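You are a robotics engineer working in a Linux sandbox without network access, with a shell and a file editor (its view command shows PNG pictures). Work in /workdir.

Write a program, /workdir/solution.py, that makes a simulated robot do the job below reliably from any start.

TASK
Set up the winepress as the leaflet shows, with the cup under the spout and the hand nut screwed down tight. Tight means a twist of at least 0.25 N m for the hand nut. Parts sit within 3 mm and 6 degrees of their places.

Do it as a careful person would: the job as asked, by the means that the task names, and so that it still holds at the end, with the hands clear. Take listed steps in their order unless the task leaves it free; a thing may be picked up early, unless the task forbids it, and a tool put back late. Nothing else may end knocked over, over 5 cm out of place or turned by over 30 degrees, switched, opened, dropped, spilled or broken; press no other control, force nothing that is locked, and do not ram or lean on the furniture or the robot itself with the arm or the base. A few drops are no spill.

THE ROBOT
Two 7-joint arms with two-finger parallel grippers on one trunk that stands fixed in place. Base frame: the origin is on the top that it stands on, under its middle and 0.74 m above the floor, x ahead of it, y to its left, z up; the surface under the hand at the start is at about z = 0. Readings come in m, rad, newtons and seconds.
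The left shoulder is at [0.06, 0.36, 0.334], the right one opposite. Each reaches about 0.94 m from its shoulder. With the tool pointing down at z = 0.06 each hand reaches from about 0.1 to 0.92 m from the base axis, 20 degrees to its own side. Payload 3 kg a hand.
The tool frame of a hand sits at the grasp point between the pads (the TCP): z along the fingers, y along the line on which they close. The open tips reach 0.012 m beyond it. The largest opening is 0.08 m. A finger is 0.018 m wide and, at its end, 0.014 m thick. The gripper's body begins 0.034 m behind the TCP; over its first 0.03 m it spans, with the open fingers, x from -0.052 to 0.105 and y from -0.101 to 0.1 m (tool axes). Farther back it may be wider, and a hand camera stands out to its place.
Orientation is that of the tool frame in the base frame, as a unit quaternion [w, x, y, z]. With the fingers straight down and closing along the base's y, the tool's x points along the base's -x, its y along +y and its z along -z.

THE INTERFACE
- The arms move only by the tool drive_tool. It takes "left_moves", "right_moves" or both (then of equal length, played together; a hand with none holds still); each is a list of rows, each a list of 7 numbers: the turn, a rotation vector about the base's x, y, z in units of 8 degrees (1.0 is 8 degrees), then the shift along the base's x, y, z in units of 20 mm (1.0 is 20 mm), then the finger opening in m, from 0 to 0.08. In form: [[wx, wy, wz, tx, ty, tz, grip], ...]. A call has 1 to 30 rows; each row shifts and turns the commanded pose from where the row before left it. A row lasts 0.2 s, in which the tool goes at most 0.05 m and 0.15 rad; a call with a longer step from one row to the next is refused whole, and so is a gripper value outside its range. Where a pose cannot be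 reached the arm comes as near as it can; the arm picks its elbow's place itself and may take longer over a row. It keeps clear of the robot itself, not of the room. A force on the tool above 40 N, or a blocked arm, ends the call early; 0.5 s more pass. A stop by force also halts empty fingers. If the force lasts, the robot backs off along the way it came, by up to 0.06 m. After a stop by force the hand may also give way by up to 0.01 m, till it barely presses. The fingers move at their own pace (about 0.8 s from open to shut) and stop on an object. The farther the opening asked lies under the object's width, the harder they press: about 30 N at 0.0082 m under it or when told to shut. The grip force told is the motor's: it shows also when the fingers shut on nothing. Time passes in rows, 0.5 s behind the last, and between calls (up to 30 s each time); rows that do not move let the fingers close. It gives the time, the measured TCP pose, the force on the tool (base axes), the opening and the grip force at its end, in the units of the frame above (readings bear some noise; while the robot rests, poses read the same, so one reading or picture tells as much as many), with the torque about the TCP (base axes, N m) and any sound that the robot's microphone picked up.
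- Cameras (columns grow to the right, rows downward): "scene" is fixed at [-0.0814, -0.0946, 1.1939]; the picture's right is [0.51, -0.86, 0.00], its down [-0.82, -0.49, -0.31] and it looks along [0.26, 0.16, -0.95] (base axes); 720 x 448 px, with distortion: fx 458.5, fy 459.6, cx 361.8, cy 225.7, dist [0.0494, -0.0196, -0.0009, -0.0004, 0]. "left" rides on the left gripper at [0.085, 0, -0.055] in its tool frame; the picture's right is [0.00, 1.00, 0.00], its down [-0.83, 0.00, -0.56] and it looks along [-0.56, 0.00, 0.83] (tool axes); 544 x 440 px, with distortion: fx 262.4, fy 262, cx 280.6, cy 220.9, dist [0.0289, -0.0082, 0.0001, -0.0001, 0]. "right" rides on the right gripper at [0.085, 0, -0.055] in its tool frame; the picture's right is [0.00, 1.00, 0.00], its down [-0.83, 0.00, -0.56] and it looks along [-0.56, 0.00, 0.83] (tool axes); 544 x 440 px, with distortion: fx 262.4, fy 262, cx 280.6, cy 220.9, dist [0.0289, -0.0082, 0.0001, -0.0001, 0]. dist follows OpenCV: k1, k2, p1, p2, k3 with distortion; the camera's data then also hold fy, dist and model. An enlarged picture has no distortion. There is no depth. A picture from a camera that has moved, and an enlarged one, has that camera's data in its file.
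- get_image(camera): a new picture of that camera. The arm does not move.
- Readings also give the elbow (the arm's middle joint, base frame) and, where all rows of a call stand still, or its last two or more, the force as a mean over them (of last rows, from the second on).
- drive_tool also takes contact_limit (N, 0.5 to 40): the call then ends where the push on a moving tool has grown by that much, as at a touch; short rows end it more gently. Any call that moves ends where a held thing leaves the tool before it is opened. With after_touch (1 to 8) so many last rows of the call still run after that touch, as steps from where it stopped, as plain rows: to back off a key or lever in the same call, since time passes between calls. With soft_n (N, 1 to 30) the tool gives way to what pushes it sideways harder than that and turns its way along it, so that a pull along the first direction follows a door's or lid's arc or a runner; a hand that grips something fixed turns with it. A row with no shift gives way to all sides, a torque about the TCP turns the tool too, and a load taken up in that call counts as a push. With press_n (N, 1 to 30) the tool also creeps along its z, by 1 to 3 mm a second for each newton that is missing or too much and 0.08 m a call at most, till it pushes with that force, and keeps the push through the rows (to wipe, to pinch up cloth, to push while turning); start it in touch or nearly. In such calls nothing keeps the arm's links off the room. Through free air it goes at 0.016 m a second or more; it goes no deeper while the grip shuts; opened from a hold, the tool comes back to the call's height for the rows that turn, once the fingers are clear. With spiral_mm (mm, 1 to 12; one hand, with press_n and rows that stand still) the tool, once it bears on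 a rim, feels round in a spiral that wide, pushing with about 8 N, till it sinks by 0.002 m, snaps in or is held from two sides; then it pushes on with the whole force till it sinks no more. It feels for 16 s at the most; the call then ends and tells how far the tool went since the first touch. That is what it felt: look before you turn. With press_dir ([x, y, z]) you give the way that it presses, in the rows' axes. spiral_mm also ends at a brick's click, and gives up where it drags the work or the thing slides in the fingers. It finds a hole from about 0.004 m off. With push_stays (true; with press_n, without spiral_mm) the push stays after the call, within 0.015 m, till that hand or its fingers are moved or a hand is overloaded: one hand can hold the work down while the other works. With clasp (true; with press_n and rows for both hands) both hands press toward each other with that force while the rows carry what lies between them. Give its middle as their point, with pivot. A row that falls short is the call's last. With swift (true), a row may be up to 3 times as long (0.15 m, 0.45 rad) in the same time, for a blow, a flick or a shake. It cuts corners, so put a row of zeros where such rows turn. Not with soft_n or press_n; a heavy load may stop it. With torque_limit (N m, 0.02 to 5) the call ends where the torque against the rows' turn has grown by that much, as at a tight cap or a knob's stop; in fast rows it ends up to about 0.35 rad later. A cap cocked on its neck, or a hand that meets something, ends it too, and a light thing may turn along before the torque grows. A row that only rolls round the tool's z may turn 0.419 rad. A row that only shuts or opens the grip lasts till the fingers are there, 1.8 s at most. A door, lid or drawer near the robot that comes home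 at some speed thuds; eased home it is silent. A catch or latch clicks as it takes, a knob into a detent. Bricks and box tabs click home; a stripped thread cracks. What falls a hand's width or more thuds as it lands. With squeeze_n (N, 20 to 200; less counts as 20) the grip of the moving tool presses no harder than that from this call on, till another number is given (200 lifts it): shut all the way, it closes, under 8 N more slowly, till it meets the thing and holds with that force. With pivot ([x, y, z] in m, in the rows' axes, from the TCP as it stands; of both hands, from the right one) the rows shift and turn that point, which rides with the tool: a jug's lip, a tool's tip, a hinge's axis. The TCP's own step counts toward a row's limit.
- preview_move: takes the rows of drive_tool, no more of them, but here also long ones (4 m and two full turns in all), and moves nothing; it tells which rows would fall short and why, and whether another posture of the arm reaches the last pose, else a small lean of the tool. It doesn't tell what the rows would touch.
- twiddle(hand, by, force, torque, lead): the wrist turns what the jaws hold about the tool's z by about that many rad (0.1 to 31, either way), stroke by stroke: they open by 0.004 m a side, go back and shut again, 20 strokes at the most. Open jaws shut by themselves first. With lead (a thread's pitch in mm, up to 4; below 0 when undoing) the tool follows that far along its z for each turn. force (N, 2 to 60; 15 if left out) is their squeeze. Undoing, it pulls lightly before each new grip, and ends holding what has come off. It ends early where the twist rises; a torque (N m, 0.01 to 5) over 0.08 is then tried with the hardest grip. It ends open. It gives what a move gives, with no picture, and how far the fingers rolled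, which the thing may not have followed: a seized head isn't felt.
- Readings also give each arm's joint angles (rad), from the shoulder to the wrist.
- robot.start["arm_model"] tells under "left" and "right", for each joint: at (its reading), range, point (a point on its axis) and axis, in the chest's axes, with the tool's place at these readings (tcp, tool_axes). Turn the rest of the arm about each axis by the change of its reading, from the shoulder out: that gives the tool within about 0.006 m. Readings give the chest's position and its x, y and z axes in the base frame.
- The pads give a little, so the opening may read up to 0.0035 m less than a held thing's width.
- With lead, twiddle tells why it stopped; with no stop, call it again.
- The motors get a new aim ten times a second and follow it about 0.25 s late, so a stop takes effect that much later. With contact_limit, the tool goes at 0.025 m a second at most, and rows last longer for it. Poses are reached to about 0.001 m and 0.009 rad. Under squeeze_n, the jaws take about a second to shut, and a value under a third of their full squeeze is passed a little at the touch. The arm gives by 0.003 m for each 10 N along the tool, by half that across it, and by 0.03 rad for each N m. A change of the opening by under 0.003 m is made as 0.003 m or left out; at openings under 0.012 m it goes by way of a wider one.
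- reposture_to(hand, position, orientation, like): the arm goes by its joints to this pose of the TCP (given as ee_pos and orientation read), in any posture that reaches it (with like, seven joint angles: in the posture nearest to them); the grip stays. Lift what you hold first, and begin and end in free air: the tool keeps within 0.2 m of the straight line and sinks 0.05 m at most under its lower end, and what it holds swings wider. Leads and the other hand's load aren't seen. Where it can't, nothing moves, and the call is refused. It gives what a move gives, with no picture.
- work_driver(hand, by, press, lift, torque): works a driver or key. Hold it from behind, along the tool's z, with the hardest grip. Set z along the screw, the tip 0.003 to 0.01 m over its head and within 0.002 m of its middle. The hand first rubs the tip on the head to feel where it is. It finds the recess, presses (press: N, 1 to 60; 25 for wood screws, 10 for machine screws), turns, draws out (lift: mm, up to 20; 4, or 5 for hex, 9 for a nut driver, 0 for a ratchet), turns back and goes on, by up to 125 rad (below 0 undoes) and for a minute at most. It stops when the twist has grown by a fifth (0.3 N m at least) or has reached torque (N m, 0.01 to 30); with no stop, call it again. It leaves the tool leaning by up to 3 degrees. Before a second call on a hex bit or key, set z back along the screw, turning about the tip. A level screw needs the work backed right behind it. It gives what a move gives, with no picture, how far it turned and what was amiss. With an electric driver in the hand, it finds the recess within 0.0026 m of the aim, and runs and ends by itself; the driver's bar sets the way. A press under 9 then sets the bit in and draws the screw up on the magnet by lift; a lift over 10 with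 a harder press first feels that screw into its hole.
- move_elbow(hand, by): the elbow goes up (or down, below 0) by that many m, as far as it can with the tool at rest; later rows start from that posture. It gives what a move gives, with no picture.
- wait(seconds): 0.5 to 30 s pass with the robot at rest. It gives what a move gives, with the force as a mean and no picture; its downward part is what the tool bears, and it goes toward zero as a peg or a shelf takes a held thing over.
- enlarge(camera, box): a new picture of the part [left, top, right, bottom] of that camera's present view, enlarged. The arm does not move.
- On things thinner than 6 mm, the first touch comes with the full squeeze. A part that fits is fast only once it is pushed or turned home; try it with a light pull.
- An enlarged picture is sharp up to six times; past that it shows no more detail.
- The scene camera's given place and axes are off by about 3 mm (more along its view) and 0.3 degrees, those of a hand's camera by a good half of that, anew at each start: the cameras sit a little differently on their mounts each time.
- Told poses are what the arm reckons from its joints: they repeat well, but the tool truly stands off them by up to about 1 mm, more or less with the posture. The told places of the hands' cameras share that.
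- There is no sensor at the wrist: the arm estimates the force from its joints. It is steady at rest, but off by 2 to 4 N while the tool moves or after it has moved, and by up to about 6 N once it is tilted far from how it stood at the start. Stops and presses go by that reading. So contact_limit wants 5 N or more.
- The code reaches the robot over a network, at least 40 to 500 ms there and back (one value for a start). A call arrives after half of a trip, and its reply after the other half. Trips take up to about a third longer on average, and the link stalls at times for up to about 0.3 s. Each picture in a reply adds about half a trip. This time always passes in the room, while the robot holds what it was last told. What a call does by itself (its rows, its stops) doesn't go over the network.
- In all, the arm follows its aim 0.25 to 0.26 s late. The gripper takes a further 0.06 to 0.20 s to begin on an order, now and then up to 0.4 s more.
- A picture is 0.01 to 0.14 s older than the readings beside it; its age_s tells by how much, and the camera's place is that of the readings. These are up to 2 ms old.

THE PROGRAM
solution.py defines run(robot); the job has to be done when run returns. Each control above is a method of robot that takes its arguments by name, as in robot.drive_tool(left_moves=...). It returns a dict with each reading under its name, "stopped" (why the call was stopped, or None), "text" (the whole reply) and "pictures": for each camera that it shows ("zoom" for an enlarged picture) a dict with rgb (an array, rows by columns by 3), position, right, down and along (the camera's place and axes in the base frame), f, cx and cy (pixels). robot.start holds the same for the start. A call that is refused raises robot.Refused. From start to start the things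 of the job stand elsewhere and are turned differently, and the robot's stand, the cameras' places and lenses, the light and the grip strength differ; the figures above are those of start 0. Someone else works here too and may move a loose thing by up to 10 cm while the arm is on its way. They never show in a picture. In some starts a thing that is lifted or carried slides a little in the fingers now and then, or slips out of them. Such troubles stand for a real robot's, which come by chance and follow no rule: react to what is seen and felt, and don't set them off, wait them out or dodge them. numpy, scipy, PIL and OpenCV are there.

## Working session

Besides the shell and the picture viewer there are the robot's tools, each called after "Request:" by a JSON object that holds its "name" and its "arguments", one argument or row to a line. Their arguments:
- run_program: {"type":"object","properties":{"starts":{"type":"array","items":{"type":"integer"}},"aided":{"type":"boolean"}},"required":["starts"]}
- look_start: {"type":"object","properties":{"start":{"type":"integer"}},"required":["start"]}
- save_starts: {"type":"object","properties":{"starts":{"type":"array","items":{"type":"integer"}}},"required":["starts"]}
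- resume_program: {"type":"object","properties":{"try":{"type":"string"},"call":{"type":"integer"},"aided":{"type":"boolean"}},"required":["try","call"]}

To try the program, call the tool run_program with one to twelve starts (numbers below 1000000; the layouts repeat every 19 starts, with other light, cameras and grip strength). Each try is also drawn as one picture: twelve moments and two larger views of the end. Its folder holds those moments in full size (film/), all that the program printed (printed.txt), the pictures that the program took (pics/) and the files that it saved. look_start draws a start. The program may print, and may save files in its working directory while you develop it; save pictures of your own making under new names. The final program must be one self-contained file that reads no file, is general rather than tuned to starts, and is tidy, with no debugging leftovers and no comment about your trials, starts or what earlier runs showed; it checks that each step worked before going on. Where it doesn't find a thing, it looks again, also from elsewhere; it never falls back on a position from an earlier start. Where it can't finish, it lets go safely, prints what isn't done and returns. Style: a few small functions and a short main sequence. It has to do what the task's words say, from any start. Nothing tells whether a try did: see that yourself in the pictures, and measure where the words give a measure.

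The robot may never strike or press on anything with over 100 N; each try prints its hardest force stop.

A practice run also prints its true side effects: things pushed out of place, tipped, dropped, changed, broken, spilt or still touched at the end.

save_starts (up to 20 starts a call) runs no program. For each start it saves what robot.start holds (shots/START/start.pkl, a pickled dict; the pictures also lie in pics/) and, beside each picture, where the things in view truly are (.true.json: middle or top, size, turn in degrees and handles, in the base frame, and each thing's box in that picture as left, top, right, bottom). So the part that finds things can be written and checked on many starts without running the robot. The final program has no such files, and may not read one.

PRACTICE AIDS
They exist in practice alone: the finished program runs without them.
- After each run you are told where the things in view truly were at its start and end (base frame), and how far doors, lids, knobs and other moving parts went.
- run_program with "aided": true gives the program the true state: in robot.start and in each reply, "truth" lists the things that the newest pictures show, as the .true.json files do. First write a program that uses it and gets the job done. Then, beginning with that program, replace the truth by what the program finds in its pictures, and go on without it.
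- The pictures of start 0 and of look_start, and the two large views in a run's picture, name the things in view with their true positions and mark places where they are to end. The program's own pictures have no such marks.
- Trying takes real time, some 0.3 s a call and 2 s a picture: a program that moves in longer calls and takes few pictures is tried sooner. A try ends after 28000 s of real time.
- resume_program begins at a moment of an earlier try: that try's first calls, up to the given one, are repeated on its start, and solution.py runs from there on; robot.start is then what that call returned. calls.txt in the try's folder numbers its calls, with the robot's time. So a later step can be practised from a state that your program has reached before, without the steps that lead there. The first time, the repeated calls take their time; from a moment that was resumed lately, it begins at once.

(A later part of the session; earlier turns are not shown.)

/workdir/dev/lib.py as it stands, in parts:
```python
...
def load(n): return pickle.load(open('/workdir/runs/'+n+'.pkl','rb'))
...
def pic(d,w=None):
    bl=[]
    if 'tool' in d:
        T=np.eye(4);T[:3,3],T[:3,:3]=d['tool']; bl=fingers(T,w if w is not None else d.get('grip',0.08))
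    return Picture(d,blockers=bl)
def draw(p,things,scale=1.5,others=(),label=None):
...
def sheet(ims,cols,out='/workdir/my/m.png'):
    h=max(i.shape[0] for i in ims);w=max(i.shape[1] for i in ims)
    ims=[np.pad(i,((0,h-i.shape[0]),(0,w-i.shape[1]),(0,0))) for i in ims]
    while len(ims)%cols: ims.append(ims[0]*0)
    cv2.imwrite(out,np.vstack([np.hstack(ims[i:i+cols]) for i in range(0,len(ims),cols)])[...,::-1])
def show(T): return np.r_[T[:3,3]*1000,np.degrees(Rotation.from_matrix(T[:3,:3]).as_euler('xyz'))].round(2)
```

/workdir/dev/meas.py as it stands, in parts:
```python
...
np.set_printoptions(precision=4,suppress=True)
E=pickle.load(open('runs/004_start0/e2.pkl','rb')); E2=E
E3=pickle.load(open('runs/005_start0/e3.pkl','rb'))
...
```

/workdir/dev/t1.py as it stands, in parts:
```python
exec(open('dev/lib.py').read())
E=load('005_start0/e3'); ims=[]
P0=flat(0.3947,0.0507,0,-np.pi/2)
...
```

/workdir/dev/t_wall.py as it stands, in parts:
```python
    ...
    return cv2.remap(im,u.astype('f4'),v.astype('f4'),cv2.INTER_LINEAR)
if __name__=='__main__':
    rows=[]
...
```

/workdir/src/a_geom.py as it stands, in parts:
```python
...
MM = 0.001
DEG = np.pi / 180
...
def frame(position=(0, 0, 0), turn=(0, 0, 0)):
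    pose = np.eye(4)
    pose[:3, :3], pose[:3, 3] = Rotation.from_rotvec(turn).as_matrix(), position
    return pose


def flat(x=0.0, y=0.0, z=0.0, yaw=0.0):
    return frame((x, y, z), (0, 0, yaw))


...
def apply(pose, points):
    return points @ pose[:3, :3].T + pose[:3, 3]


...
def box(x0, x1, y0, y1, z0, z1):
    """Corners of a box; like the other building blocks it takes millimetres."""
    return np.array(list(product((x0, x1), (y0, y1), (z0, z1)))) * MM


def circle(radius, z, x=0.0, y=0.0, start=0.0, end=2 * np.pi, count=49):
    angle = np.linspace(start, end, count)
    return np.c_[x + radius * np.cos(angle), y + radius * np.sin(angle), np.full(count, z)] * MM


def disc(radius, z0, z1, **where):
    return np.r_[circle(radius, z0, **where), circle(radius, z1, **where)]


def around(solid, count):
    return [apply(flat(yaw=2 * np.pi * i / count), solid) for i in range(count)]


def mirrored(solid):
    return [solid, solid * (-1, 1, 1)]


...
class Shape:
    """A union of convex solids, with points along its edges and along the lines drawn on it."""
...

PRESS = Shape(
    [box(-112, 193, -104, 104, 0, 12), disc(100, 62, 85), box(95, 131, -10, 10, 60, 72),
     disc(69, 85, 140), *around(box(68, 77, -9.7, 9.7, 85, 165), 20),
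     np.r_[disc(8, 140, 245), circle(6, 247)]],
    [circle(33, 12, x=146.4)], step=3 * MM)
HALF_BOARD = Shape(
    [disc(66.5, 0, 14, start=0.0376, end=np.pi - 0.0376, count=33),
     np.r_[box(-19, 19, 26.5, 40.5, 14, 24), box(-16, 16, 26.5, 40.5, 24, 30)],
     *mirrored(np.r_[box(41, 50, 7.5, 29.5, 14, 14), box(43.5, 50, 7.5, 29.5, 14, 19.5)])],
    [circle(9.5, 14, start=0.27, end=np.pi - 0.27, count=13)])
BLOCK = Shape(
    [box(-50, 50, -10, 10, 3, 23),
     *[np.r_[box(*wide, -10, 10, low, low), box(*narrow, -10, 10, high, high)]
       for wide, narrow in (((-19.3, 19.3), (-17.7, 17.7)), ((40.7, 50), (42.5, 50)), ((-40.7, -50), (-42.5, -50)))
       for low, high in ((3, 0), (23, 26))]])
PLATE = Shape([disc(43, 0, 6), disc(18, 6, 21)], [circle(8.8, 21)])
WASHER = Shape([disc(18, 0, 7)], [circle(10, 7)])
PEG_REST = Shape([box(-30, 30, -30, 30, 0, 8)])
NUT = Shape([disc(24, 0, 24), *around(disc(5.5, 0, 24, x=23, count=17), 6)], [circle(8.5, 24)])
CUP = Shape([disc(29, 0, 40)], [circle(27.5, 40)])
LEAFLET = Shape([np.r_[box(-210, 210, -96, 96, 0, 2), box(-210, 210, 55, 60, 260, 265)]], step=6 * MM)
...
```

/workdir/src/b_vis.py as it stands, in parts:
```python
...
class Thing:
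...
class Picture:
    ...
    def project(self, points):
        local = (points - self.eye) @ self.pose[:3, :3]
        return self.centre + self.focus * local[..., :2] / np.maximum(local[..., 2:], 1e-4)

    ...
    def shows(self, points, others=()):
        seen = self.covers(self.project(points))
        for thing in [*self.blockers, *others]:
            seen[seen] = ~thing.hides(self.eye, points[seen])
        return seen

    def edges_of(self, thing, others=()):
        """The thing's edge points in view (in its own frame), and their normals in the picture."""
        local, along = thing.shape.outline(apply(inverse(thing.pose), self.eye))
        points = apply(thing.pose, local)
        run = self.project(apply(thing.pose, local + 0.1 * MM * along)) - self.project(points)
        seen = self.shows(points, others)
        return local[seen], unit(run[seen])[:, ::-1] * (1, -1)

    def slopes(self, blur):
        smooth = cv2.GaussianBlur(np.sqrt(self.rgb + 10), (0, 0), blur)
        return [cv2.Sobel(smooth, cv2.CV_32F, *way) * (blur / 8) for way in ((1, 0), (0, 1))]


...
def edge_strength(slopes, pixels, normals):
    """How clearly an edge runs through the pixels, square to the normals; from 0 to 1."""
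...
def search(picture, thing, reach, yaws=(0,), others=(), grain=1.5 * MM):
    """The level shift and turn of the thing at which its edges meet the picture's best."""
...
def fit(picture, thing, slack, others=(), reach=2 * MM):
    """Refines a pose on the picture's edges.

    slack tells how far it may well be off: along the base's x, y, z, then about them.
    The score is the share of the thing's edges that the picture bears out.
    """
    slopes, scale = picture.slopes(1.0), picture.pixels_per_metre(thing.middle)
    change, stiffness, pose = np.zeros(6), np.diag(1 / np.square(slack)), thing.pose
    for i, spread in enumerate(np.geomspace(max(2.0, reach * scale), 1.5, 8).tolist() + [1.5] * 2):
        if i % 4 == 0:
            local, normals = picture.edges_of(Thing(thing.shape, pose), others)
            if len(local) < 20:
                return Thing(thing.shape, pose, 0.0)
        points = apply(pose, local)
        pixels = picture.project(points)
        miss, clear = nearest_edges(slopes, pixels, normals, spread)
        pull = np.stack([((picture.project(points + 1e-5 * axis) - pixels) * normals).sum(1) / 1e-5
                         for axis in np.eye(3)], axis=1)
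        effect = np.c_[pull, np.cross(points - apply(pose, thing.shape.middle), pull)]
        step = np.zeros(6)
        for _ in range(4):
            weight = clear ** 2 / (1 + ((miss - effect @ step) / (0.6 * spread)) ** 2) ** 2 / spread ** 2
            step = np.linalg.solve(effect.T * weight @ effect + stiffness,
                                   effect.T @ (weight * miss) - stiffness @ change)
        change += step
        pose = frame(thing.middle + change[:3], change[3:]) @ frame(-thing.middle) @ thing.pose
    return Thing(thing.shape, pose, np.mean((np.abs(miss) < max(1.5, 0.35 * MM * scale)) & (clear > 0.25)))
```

View /workdir/my/m.png

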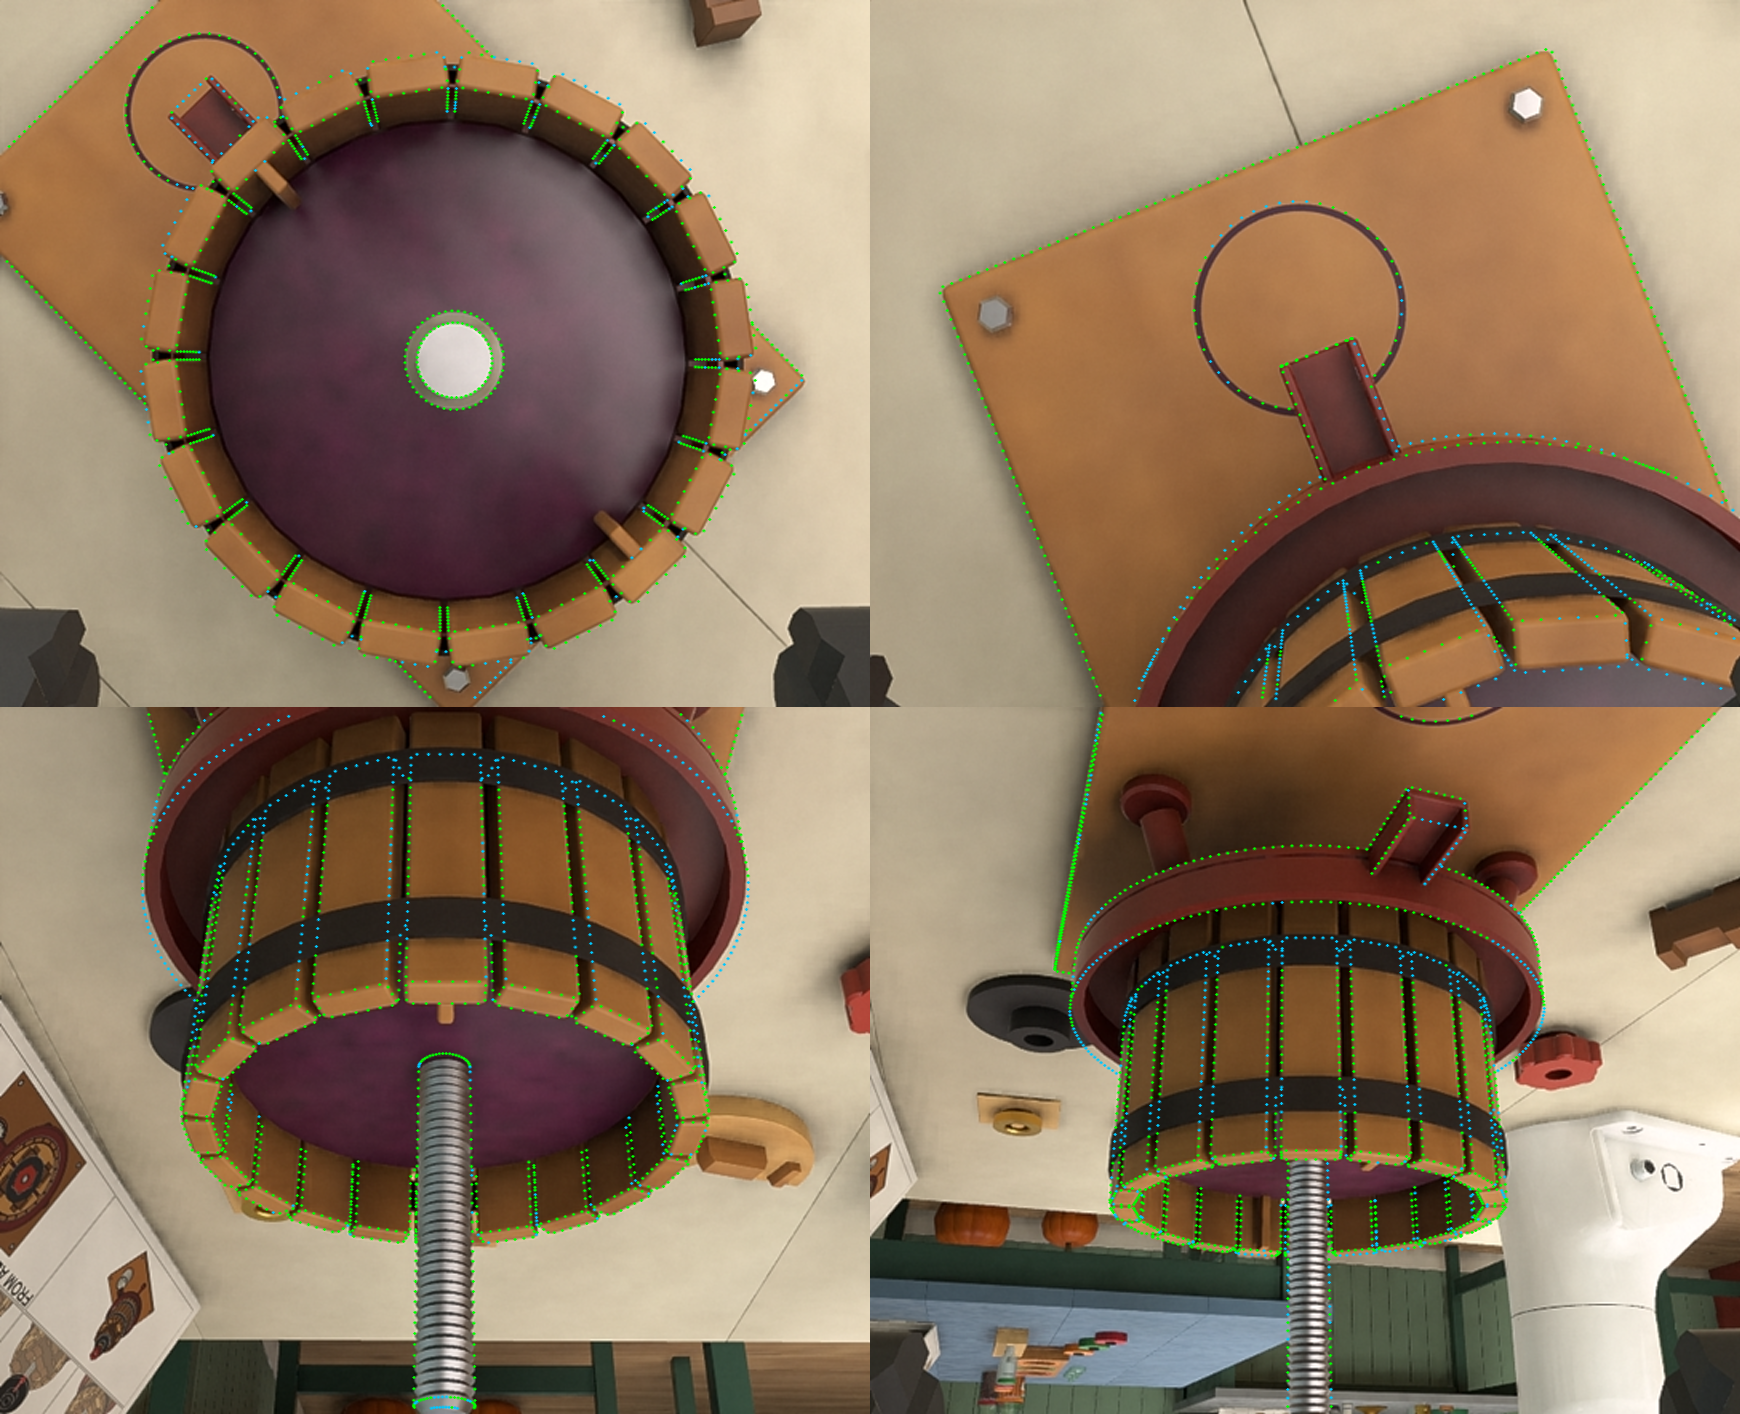

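```bash
cd /workdir; python3 - <<'E'
s=open('src/b_vis.py').read()
s=s.replace("""            weight = clear ** 2 / (1 + ((miss - effect @ step) / (0.6 * spread)) ** 2) ** 2 / spread ** 2
""","""            weight = (clear / spread / (1 + ((miss - effect @ step) / (0.6 * spread)) ** 2)) ** 2 * 200 / len(miss)
""")
open('src/b_vis.py','w').write(s)
E
cat > dev/t2.py <<'E'
exec(open('dev/lib.py').read())
def refine(build,par,obs,slack,rounds=3,fixed=()):
    for rd in range(rounds):
        sh=build(**par)
        for o in obs: t=fit(o[0],Thing(sh,o[1]),slack,reach=1*MM); o[1]=t.pose
        sl=[o[0].slopes(1.0) for o in obs]
        def score(par):
            sh=build(**par); tot=[]
            for o,s in zip(obs,sl):
                l,n=o[0].edges_of(Thing(sh,o[1]))
                if len(l): tot.append(edge_strength(s,o[0].project(apply(o[1],l))[:,None],n)[:,0]-0.3)
            return np.concatenate(tot).sum()
        for k in par:
            if k in fixed: continue
            ds=np.arange(-3,4)*(0.6 if rd==0 else 0.2)
            sc=[score({**par,k:par[k]+d}) for d in ds]
            par[k]=round(par[k]+ds[int(np.argmax(sc))],2)
        print({k:float(v) for k,v in par.items()},round(score(par)),flush=True)
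    return build(**par)
def press(u0,u1,v,tr,tz0,tz1,ti,su,sw,sz0,sz1,si,so,sh,top,hr,h1,h2,h3,pr,pz,ru,r0,r1,sr,st,tr2):
    return Shape([box(u0,u1,-v,v,0,12),disc(tr,tz0,tz1),box(95,su,-sw,sw,sz0,sz1),disc(hr,tz1,h1),
      disc(69,h1,pz-0.2),*around(box(si,so,-sh,sh,h1,top),20),np.r_[disc(sr,pz-1,st-2),circle(tr2,st)]],
      [circle(r0,12,x=ru),circle(r1,12,x=ru),circle(ti,tz1),circle(hr,h2),circle(hr,h3),circle(pr,pz)],step=3*MM)
if __name__=='__main__':
    E=load('005_start0/e3'); E2=load('004_start0/e2'); E4=load('006_start0/e4')
    P0=flat(0.3947,0.0507,0,-np.pi/2)
    obs=[[pic(d),P0] for d in [E[k] for k in ('pr_top','pr_top3','pr_o1','pr_o1b','pr_o2','pr_o3')]+[E2['pr_top'],E2['pr_o1'],E4['hb0_pre']]]
    for o in obs: o[1]=fit(o[0],Thing(PRESS,P0),[3*MM]*3+[0.3*DEG]*3,reach=3*MM).pose
    par=dict(u0=-112,u1=193,v=104,tr=98.5,tz0=62,tz1=83,ti=94.5,su=131,sw=10,sz0=60,sz1=72,si=68,so=76.5,sh=9.7,top=165,hr=78,h1=96,h2=138,h3=149,pr=67.5,pz=140,ru=146.4,r0=32.2,r1=33.8,sr=8,st=247,tr2=6)
    sh=refine(press,par,obs,[3*MM]*3+[0.3*DEG]*3,rounds=3,fixed=('pz','sr','st','tr2'))
    for o in obs: print(show(o[1]))
    sheet([draw(o[0],[Thing(sh,o[1])],1.1) for o in obs],3)
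E
time python3 dev/t2.py
```

```text
{'u0': -113.8, 'u1': 193.0, 'v': 104.0, 'tr': 99.1, 'tz0': 61.4, 'tz1': 82.4, 'ti': 94.5, 'su': 131.0, 'sw': 10.6, 'sz0': 60.0, 'sz1': 72.0, 'si': 68.6, 'so': 76.5, 'sh': 9.7, 'top': 165.0, 'hr': 77.4, 'h1': 96.0, 'h2': 138.0, 'h3': 150.8, 'pr': 66.3, 'pz': 140.0, 'ru': 146.4, 'r0': 32.2, 'r1': 32.0, 'sr': 8.0, 'st': 247.0, 'tr2': 6.0} 3872
{'u0': -114.4, 'u1': 193.2, 'v': 104.2, 'tr': 99.3, 'tz0': 61.2, 'tz1': 81.8, 'ti': 94.7, 'su': 131.0, 'sw': 10.8, 'sz0': 60.2, 'sz1': 71.8, 'si': 68.8, 'so': 76.5, 'sh': 9.9, 'top': 164.8, 'hr': 77.6, 'h1': 96.2, 'h2': 138.2, 'h3': 151.4, 'pr': 66.5, 'pz': 140.0, 'ru': 146.4, 'r0': 32.2, 'r1': 32.2, 'sr': 8.0, 'st': 247.0, 'tr2': 6.0} 4087
{'u0': -114.6, 'u1': 193.2, 'v': 104.2, 'tr': 99.5, 'tz0': 61.6, 'tz1': 81.2, 'ti': 94.9, 'su': 131.0, 'sw': 10.8, 'sz0': 60.2, 'sz1': 71.8, 'si': 68.8, 'so': 76.5, 'sh': 9.9, 'top': 164.8, 'hr': 77.8, 'h1': 96.2, 'h2': 138.4, 'h3': 151.4, 'pr': 66.5, 'pz': 140.0, 'ru': 146.4, 'r0': 32.2, 'r1': 32.2, 'sr': 8.0, 'st': 247.0, 'tr2': 6.0} 4154
[394.49  50.63   1.47  -0.05  -0.   -89.95]
[394.3   49.85   0.7   -0.1   -0.34 -89.91]
[394.79  49.51   1.15   0.02  -0.02 -89.91]
[394.69  51.16   0.93   0.06   0.19 -89.97]
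[393.34  52.51  -0.41   0.27   0.01 -90.06]
[395.58  49.5    0.96   0.17  -0.04 -89.96]
[394.3   50.25   1.87  -0.03  -0.11 -89.93]
[394.02  49.06   1.87  -0.06  -0.08 -89.98]
[396.98  48.74  -0.13   0.03  -0.   -90.  ]
real	2m11.798s
user	4m21.005s
sys	0m0.950s
```

View /workdir/my/m.png

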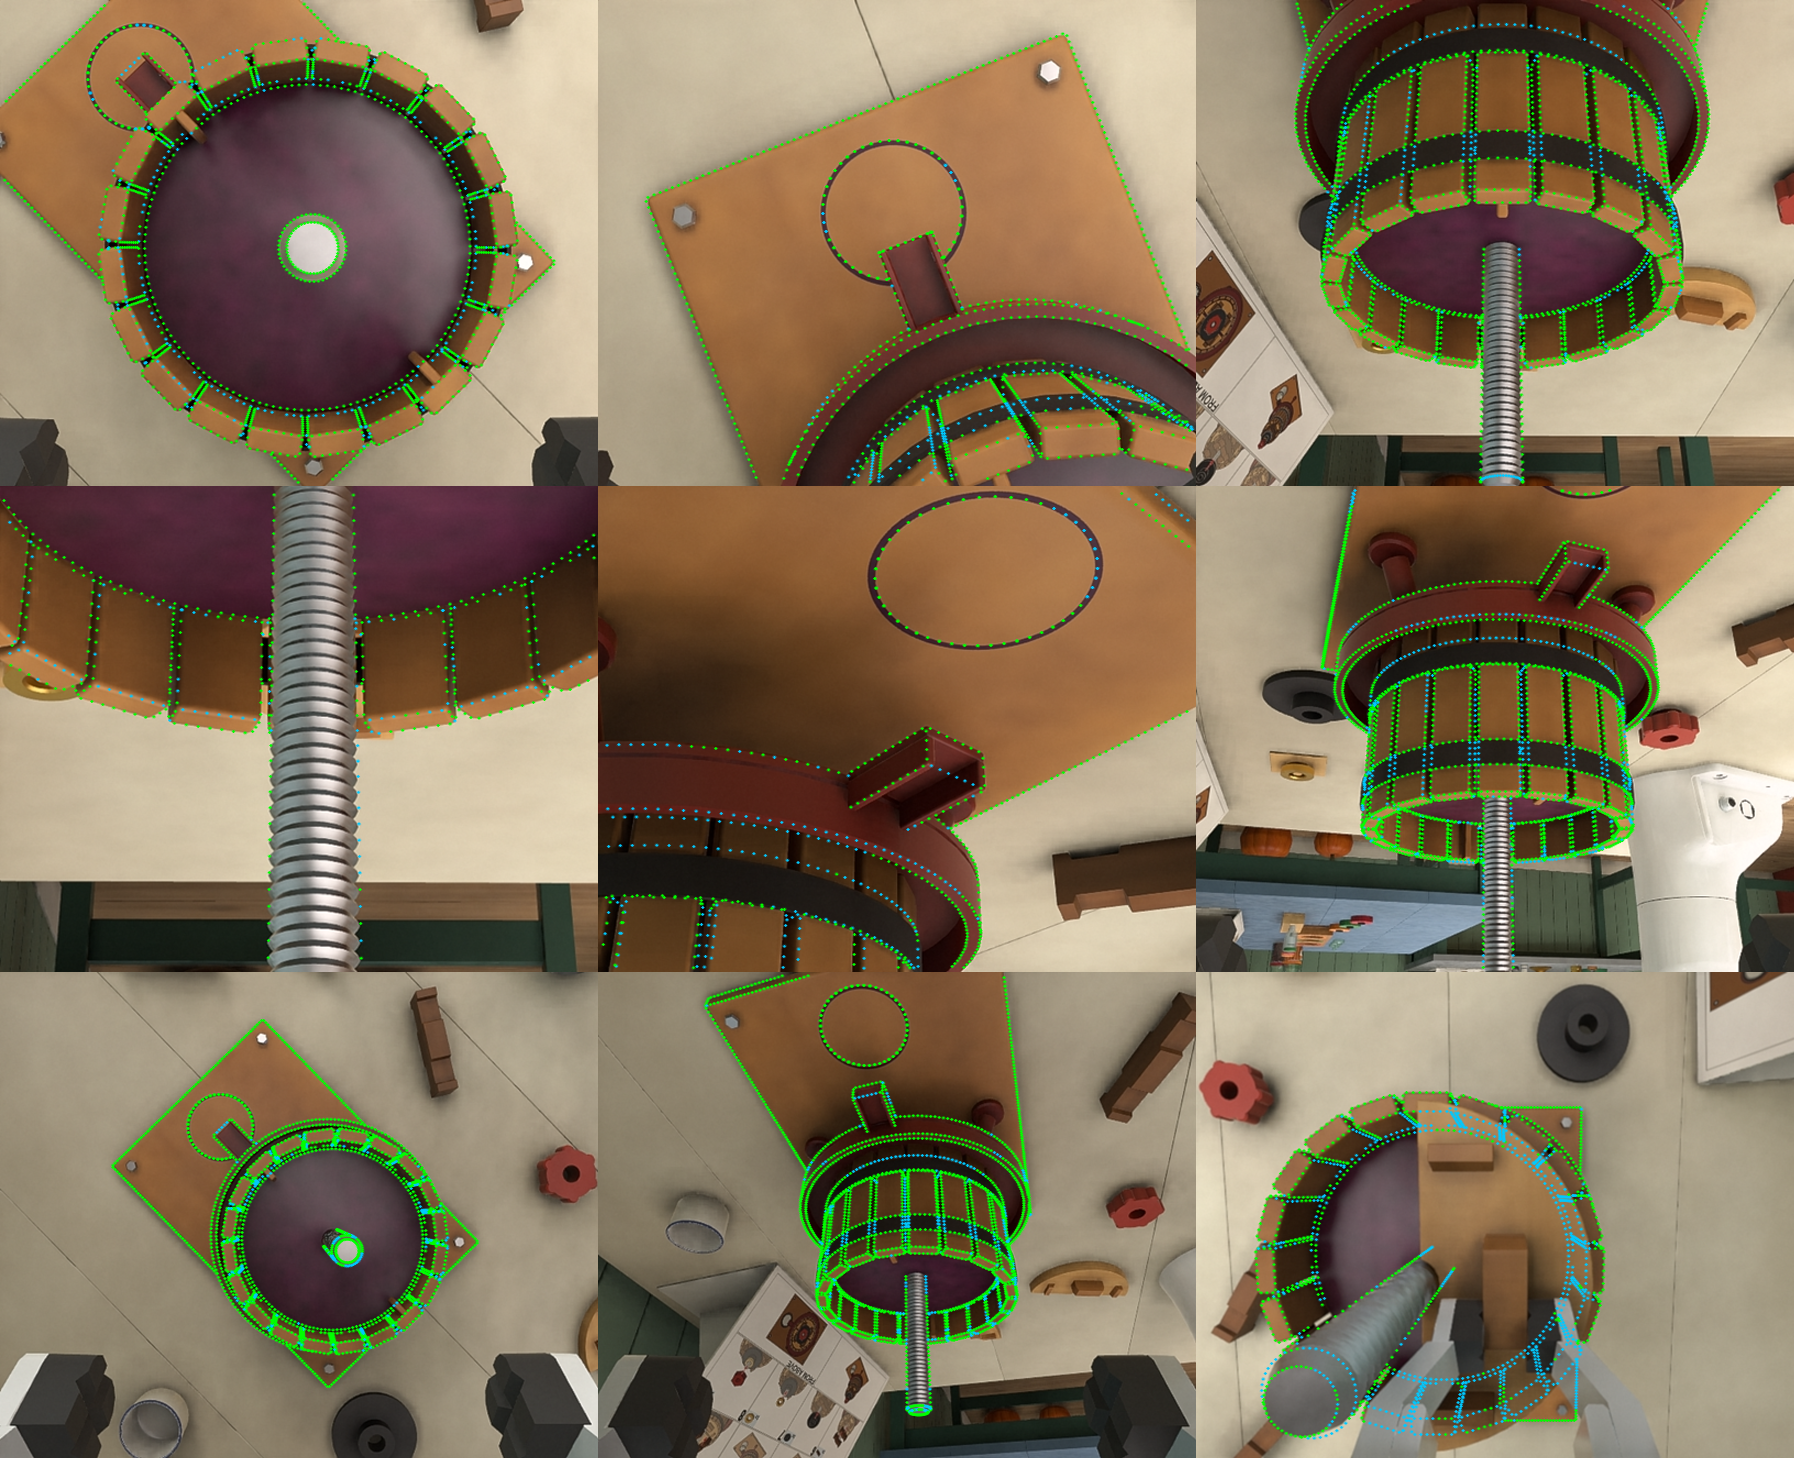

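```bash
cd /workdir; python3 - <<'E'
s=open('src/a_geom.py').read()
a=s.index('PRESS = Shape('); b=s.index('HALF_BOARD = Shape(')
s=s[:a]+'''PRESS = Shape(
    [box(-114.6, 193.3, -104.3, 104.3, 0, 12), disc(99.6, 61.6, 81.2), box(95, 131, -10.8, 10.8, 60, 72),
     disc(77.8, 84.5, 96), disc(66.7, 96, 140), *around(box(68.8, 76.6, -9.9, 9.9, 96, 164.8), 20),
     np.r_[disc(8, 139, 245), circle(6, 247)]],
    [circle(32.2, 12, x=146.4), circle(34, 12, x=146.4), circle(95, 81.2), circle(77.8, 138.6), circle(77.8, 151.2)],
    step=3 * MM)
'''+s[b:]
open('src/a_geom.py','w').write(s)
E
cat >> dev/lib.py <<'E'
SH={'half board':HALF_BOARD,'notched block':BLOCK,'pressure plate':PLATE,'thick washer':WASHER,'hand nut':NUT,'enamel cup':CUP,'peg rest':PEG_REST,'leaflet':LEAFLET}
def tpose(t):
    T=flat(t['centre'][0],t['centre'][1],t['foot_top_z'][0],t['yaw']*DEG)
    return T@frame((0,-0.0345,0)) if t['name']=='half board' else T
def tthings(tr):
    tr=tr['things'] if isinstance(tr,dict) else tr
    return [(t['name'],Thing(SH[t['name']],tpose(t))) for t in tr if t['name'] in SH]
import json
def truth0(s):
    T={}
    for c in ('scene','left','right'):
        for t in json.load(open(f'/workdir/shots/{s}/pics/000_{c}.true.json'))['things']: T[(t['name'],tuple(t['centre']))]=t
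    return list(T.values())
E
cat > dev/t3.py <<'E'
exec(open('dev/t2.py').read().split("if __name__")[0])
E2=load('004_start0/e2'); E4=load('006_start0/e4'); E5=load('007_start0/e5'); E6=load('008_start0/e6')
T0=tthings(truth0(0)); SL=[3*MM]*3+[0.3*DEG]*2+[3*DEG]
def obsfor(name,ds,more=4):
    out=[]
    for d in ds:
        p=pic(d); c=min([t for n,t in T0 if n==name],key=lambda t:np.linalg.norm(p.project(t.middle)-p.size/2))
        out.append([p,fit(p,search(p,c,4*MM),SL).pose])
    for s in range(1,10):
        E=load(f'010_start{s}/e8')
        for k in E:
            if k.endswith(name) and more:
                p=pic(E[k]); c=min([t for n,t in tthings(E[k]['truth']) if n==name],key=lambda t:np.linalg.norm(p.project(t.middle)-p.size/2))
                t=fit(p,search(p,c,4*MM),SL)
                if t.score>0.5 and p.shows(apply(t.pose,t.shape.corners)).all(): out.append([p,t.pose]); more-=1; break
    return out
def hb(r,y0,th,hx,hy0,hy1,hs,ht,hz,c0,c1,c2,cy0,cy1,cz,nr):
    a=np.arcsin(y0/r); b=np.arcsin(y0/nr)
    return Shape([disc(r,0,th,start=a,end=np.pi-a,count=33),np.r_[box(-hx,hx,hy0,hy1,th,hs),box(-ht,ht,hy0,hy1,hs,hz)],
      *mirrored(np.r_[box(c0,c2,cy0,cy1,th,th),box(c1,c2,cy0,cy1,th,cz)])],[circle(nr,th,start=b,end=np.pi-b,count=13)])
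def bl(l,w,h,d,a,b,c,e):
    return Shape([box(-l,l,-w,w,d,h-d),*[np.r_[box(*wide,-w,w,low,low),box(*narrow,-w,w,high,high)]
       for wide,narrow in (((-a,a),(-b,b)),((c,l),(e,l)),((-c,-l),(-e,-l))) for low,high in ((d,0),(h-d,h))]])
def pl(r,t,b,h,o): return Shape([disc(r,0,t),disc(b,t,h)],[circle(o,h)])
def wa(r,h,o): return Shape([disc(r,0,h)],[circle(o,h)])
def nu(r,h,l,x,o): return Shape([disc(r,0,h),*around(disc(l,0,h,x=x,count=17),6)],[circle(o,h)])
def cu(r,r0,h,o,h1): return Shape([np.r_[circle(r0,0),circle(r,h)]],[circle(o,h1)])
jobs=[('half board',[E2[k] for k in('hb_top','hb_o1','hb_o2')]+[E4['hb0_h'],E4['hb1_h']],hb,dict(r=66.5,y0=2.5,th=14,hx=19,hy0=26.5,hy1=40.5,hs=24,ht=16,hz=30,c0=41,c1=43.5,c2=50,cy0=7.5,cy1=29.5,cz=19.5,nr=9.5),('r',)),
('notched block',[E2['bl_top'],E2['bl_o1']]+[E5[f'bl{i}_h'] for i in (1,2,3)],bl,dict(l=50,w=10,h=26,d=3,a=19.3,b=17.7,c=40.7,e=42.5),('l',)),
('pressure plate',[E2['pl_top'],E2['pl_o1'],E5['plate_h']],pl,dict(r=43,t=6,b=18,h=21,o=8.8),('r',)),
('thick washer',[E2['wa_top'],E2['wa_o1'],E5['washer_h']],wa,dict(r=18,h=7,o=10),('r',)),
('hand nut',[E2['nu_top'],E2['nu_o1'],E5['nut_h'],E6['nut_h']],nu,dict(r=24,h=24,l=5.5,x=23,o=8.5),()),
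('enamel cup',[E2['cu_top'],E4['cup_h']],cu,dict(r=29,r0=29,h=40,o=27.5,h1=40),('r',))]
ims=[]
for name,ds,build,par,fixed in jobs:
    obs=obsfor(name,ds); print(name)
    sh=refine(build,par,obs,SL,rounds=2,fixed=fixed)
    print([round(o[1][2,3]*1000,1) for o in obs])
    ims+=[draw(o[0],[Thing(sh,o[1])],0.8) for o in obs[:3]+obs[-1:]]
sheet(ims[:12],4); sheet(ims[12:],4,'/workdir/my/m2.png')
E
time python3 dev/t3.py
```

```text
half board
{'r': 66.5, 'y0': 2.5, 'th': 14.0, 'hx': 19.0, 'hy0': 26.5, 'hy1': 40.5, 'hs': 25.2, 'ht': 16.0, 'hz': 30.0, 'c0': 41.6, 'c1': 44.1, 'c2': 50.0, 'cy0': 7.5, 'cy1': 29.5, 'cz': 20.1, 'nr': 9.5} 1548
{'r': 66.5, 'y0': 2.5, 'th': 13.8, 'hx': 19.0, 'hy0': 26.7, 'hy1': 40.7, 'hs': 25.2, 'ht': 16.2, 'hz': 30.2, 'c0': 41.6, 'c1': 44.3, 'c2': 50.2, 'cy0': 7.5, 'cy1': 29.5, 'cz': 20.1, 'nr': 9.5} 1603
[np.float64(-2.9), np.float64(-0.7), np.float64(-0.7), np.float64(-2.1), np.float64(-1.9), np.float64(-1.2), np.float64(-2.6), np.float64(-4.0), np.float64(-5.7)]
notched block
{'l': 50.0, 'w': 10.0, 'h': 25.4, 'd': 3.6, 'a': 19.3, 'b': 17.7, 'c': 40.7, 'e': 42.5} 1207
{'l': 50.0, 'w': 10.0, 'h': 25.4, 'd': 3.8, 'a': 19.5, 'b': 17.7, 'c': 40.7, 'e': 42.5} 1249
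[np.float64(1.6), np.float64(1.0), np.float64(1.2), np.float64(1.7), np.float64(1.8), np.float64(-2.7), np.float64(-2.8), np.float64(-0.1), np.float64(0.3)]
pressure plate
{'r': 43.0, 't': 6.6, 'b': 18.0, 'h': 20.4, 'o': 8.8} 1276
{'r': 43.0, 't': 6.8, 'b': 18.0, 'h': 20.8, 'o': 8.8} 1297
[np.float64(0.3), np.float64(0.7), np.float64(0.0), np.float64(2.7), np.float64(0.0), np.float64(1.9), np.float64(-2.7)]
thick washer
{'r': 18.0, 'h': 7.0, 'o': 10.0} 528
{'r': 18.0, 'h': 7.0, 'o': 10.0} 528
[np.float64(8.6), np.float64(9.0), np.float64(7.3), np.float64(11.2), np.float64(11.5), np.float64(7.5), np.float64(10.3)]
hand nut
{'r': 24.0, 'h': 23.4, 'l': 5.5, 'x': 23.0, 'o': 8.5} 738
{'r': 24.0, 'h': 23.4, 'l': 5.9, 'x': 22.4, 'o': 8.5} 839
[np.float64(0.3), np.float64(0.6), np.float64(-2.6), np.float64(0.8), np.float64(1.1), np.float64(0.1), np.float64(-2.9), np.float64(0.7)]
enamel cup
{'r': 29.0, 'r0': 27.8, 'h': 40.0, 'o': 28.7, 'h1': 40.0} 995
{'r': 29.0, 'r0': 27.8, 'h': 39.8, 'o': 28.9, 'h1': 40.0} 1073
[np.float64(-6.0), np.float64(0.5), np.float64(-3.1), np.float64(-0.2), np.float64(-2.0), np.float64(-2.5)]
real	0m14.629s
user	0m14.576s
sys	0m0.360s
```

View /workdir/my/m.png

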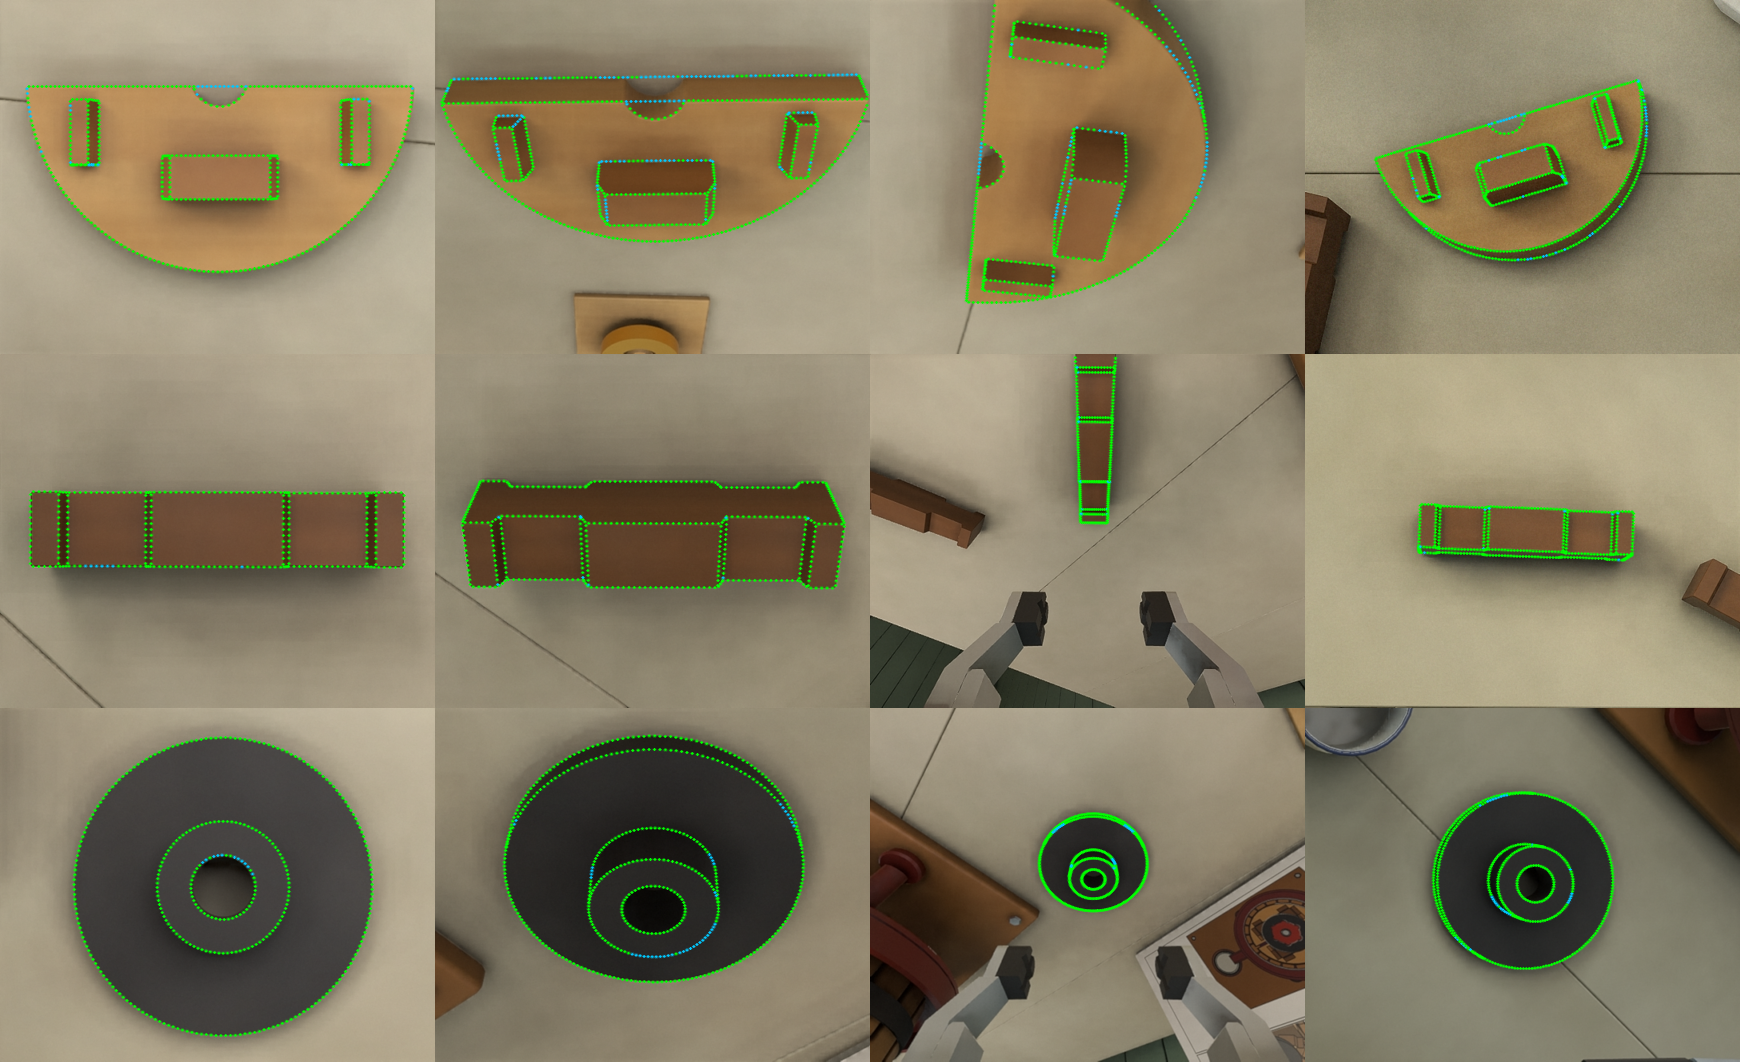

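View /workdir/my/m2.png

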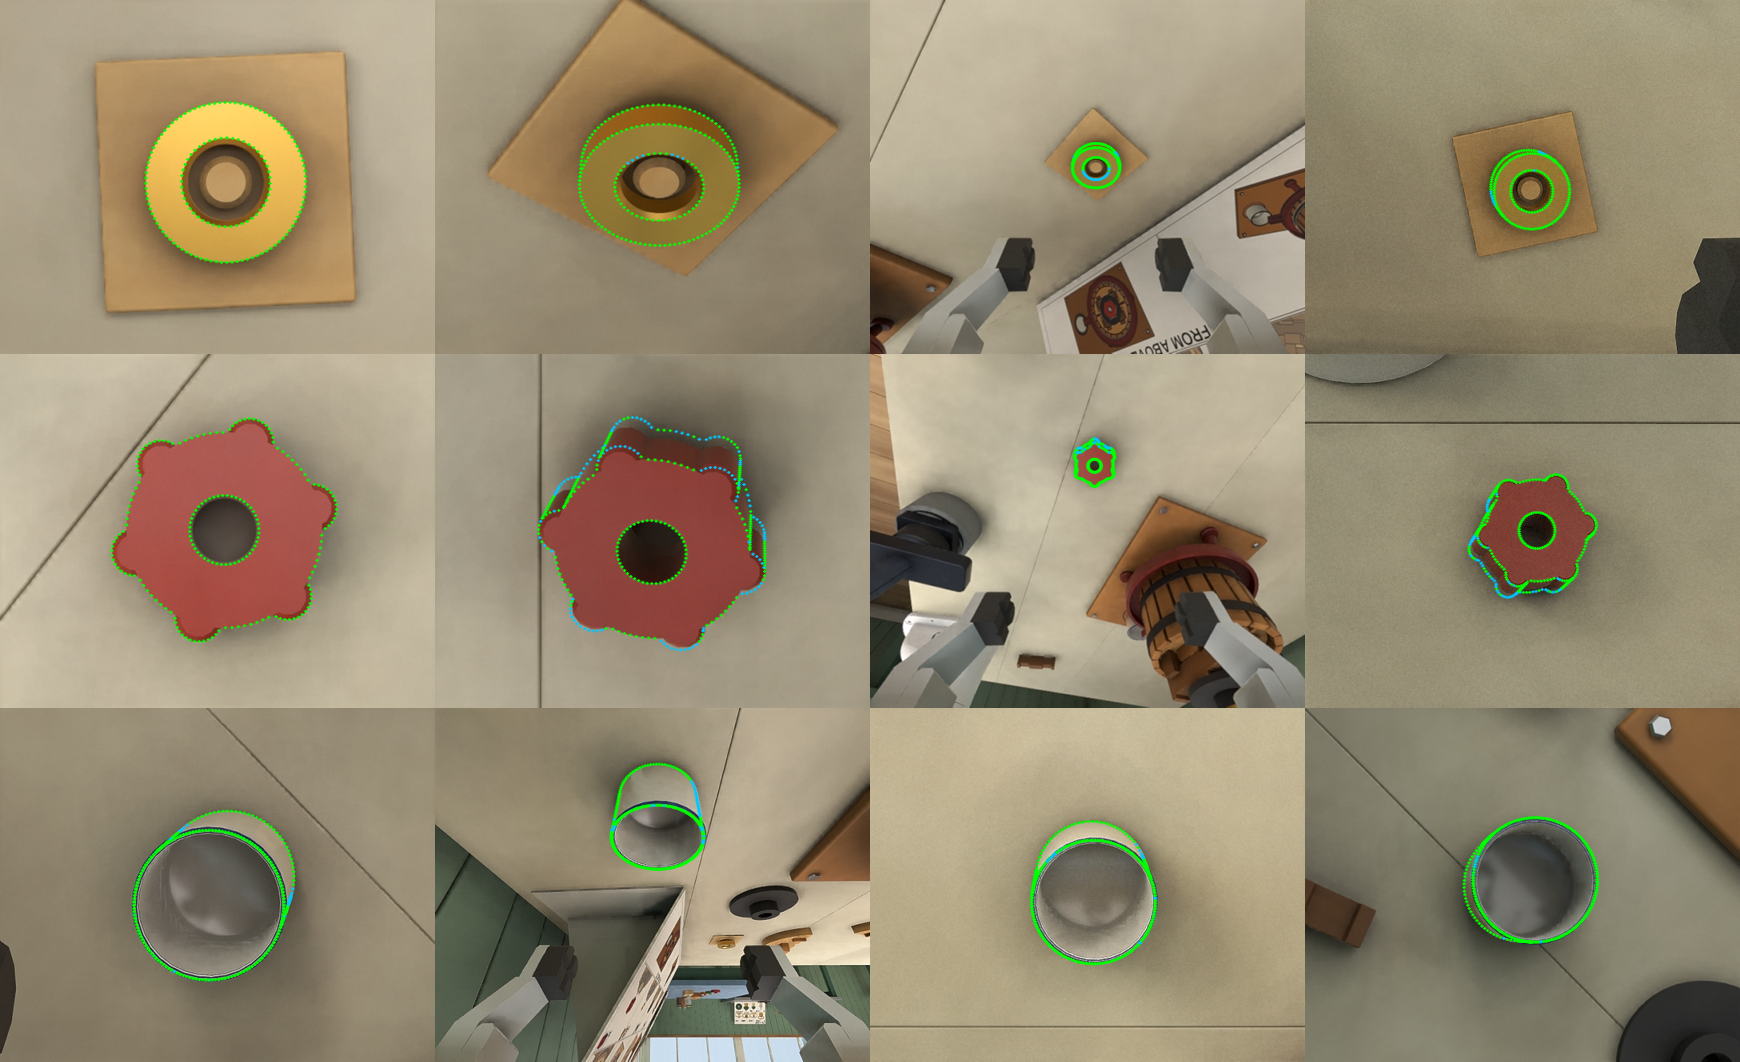

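```bash
cd /workdir; cat > dev/t4.py <<'E'
src=open('dev/t3.py').read().split("jobs=")[0]; exec(src)
def nu(r,h,l,x,o,c,l2,z0): return Shape([disc(r,z0,h),*around(np.r_[disc(l,z0+c,h-c,x=x,count=17),disc(l2,z0,h,x=x,count=17)],6)],[circle(o,h)])
def cu(r,rw,h,o,h1): return Shape([disc(rw,0,h1),disc(r,h1,h)],[circle(o,h)])
jobs=[('hand nut',[E2['nu_top'],E2['nu_o1'],E5['nut_h'],E6['nut_h']],nu,dict(r=24,h=24,l=5.6,x=23,o=8.5,c=2,l2=4,z0=0),('r',)),
('enamel cup',[E2['cu_top'],E4['cup_h']],cu,dict(r=29.3,rw=28,h=40,o=27,h1=38),())]
ims=[]
for name,ds,build,par,fixed in jobs:
    obs=obsfor(name,ds,6); print(name)
    sh=build(**par)
    for o in obs:
        T=o[1].copy(); T[2,3]=0; o[1]=fit(o[0],search(o[0],Thing(sh,T),4*MM),[3*MM,3*MM,0.2*MM,.3*DEG,.3*DEG,3*DEG]).pose
    sh=refine(build,par,obs,[3*MM,3*MM,0.2*MM,.3*DEG,.3*DEG,3*DEG],rounds=3,fixed=fixed)
    print([float(round(o[1][2,3]*1000,1)) for o in obs])
    ims+=[draw(o[0],[Thing(sh,o[1])],0.8) for o in obs[:2]+obs[-2:]]
ims+=[cv2.resize(d['rgb'],None,fx=.8,fy=.8) for d in (E4['cup_in'],E4['cup_pre'],E4['hb0_in'],E4['hb1_pre'],E5['bl1_in'],E5['bl1_pre'],E5['bl2_pre'],E5['plate_in'],E5['plate_pre'],E5['washer_pre'],E6['nut_pre'],E6['nut_down'])]
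sheet(ims,4)
E
python3 dev/t4.py
```

```text
hand nut
{'r': 24.0, 'h': 24.6, 'l': 5.6, 'x': 23.0, 'o': 8.5, 'c': 2.0, 'l2': 4.0, 'z0': -1.2} 1025
{'r': 24.0, 'h': 24.8, 'l': 5.8, 'x': 22.6, 'o': 8.5, 'c': 1.8, 'l2': 4.2, 'z0': -0.6} 1224
{'r': 24.0, 'h': 25.0, 'l': 5.8, 'x': 22.6, 'o': 8.5, 'c': 1.8, 'l2': 4.2, 'z0': -0.4} 1222
[-0.1, -0.0, -0.0, 0.0, 0.0, 0.0, -0.1, 0.0, -0.0, -0.1]
enamel cup
{'r': 29.3, 'rw': 29.8, 'h': 39.4, 'o': 28.8, 'h1': 38.6} 1749Traceback (most recent call last):
  File "/workdir/dev/t4.py", line 12, in <module>
    sh=refine(build,par,obs,[3*MM,3*MM,0.2*MM,.3*DEG,.3*DEG,3*DEG],rounds=3,fixed=fixed)
  File "<string>", line 16, in refine
  File "<string>", line 8, in score
  File "/workdir/dev/t4.py", line 3, in cu
    def cu(r,rw,h,o,h1): return Shape([disc(rw,0,h1),disc(r,h1,h)],[circle(o,h)])
                                ~~~~~^^^^^^^^^^^^^^^^^^^^^^^^^^^^^^^^^^^^^^^^^^^^
  File "/workdir/src/a_geom.py", line 100, in __init__
    hulls = [ConvexHull(solid) for solid in solids]
             ~~~~~~~~~~^^^^^^^
  File "scipy/spatial/_qhull.pyx", line 2492, in scipy.spatial._qhull.ConvexHull.__init__
  File "scipy/spatial/_qhull.pyx", line 356, in scipy.spatial._qhull._Qhull.__init__
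scipy.spatial._qhull.QhullError: QH6154 Qhull precision error: Initial simplex is flat (facet 1 is coplanar with the interior point)

While executing:  | qhull i Qt
Options selected for Qhull 2020.2.r 2020/08/31:
  run-id 1373899275  incidence  Qtriangulate  _pre-merge  _zero-centrum
  _max-width 0.059  Error-roundoff 5.4e-17  _one-merge 3.8e-16
  _near-inside 1.9e-15  Visible-distance 1.1e-16  U-max-coplanar 1.1e-16
  Width-outside 2.2e-16  _wide-facet 6.5e-16  _maxoutside 4.3e-16

The input to qhull appears to be less than 3 dimensional, or a
computation has overflowed.

Qhull could not construct a clearly convex simplex from points:
- p12(v4): 1.8e-18 0.029 0.039
- p36(v3): -5.4e-18 -0.029 0.039
- p0(v2): 0.029     0 0.039
- p24(v1): -0.029 3.6e-18 0.039

The center point is coplanar with a facet, or a vertex is coplanar
with a neighboring facet.  The maximum round off error for
computing distances is 5.4e-17.  The center point, facets and distances
to the center point are as follows:

center point -8.674e-19 8.971e-19    0.039

facet p36 p0 p24 distance=    0
facet p12 p0 p24 distance=    0
facet p12 p36 p24 distance=    0
facet p12 p36 p0 distance=    0

These points either have a maximum or minimum x-coordinate, or
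they maximize the determinant for k coordinates.  Trial points
are first selected from points that maximize a coordinate.

The min and max coordinates for each dimension are:
  0:   -0.0293    0.0293  difference= 0.0586
  1:   -0.0293    0.0293  difference= 0.0586
  2:     0.039     0.039  difference=    0

If the input should be full dimensional, you have several options that
may determine an initial simplex:
  - use 'QJ'  to joggle the input and make it full dimensional
  - use 'QbB' to scale the points to the unit cube
  - use 'QR0' to randomly rotate the input for different maximum points
  - use 'Qs'  to search all points for the initial simplex
  - use 'En'  to specify a maximum roundoff error less than 5.4e-17.
  - trace execution with 'T3' to see the determinant for each point.

If the input is lower dimensional:
  - use 'QJ' to joggle the input and make it full dimensional
  - use 'Qbk:0Bk:0' to delete coordinate k from the input.  You should
    pick the coordinate with the least range.  The hull will have the
    correct topology.
  - determine the flat containing the points, rotate the points
    into a coordinate plane, and delete the other coordinates.
  - add one or more points to make the input full dimensional.
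```

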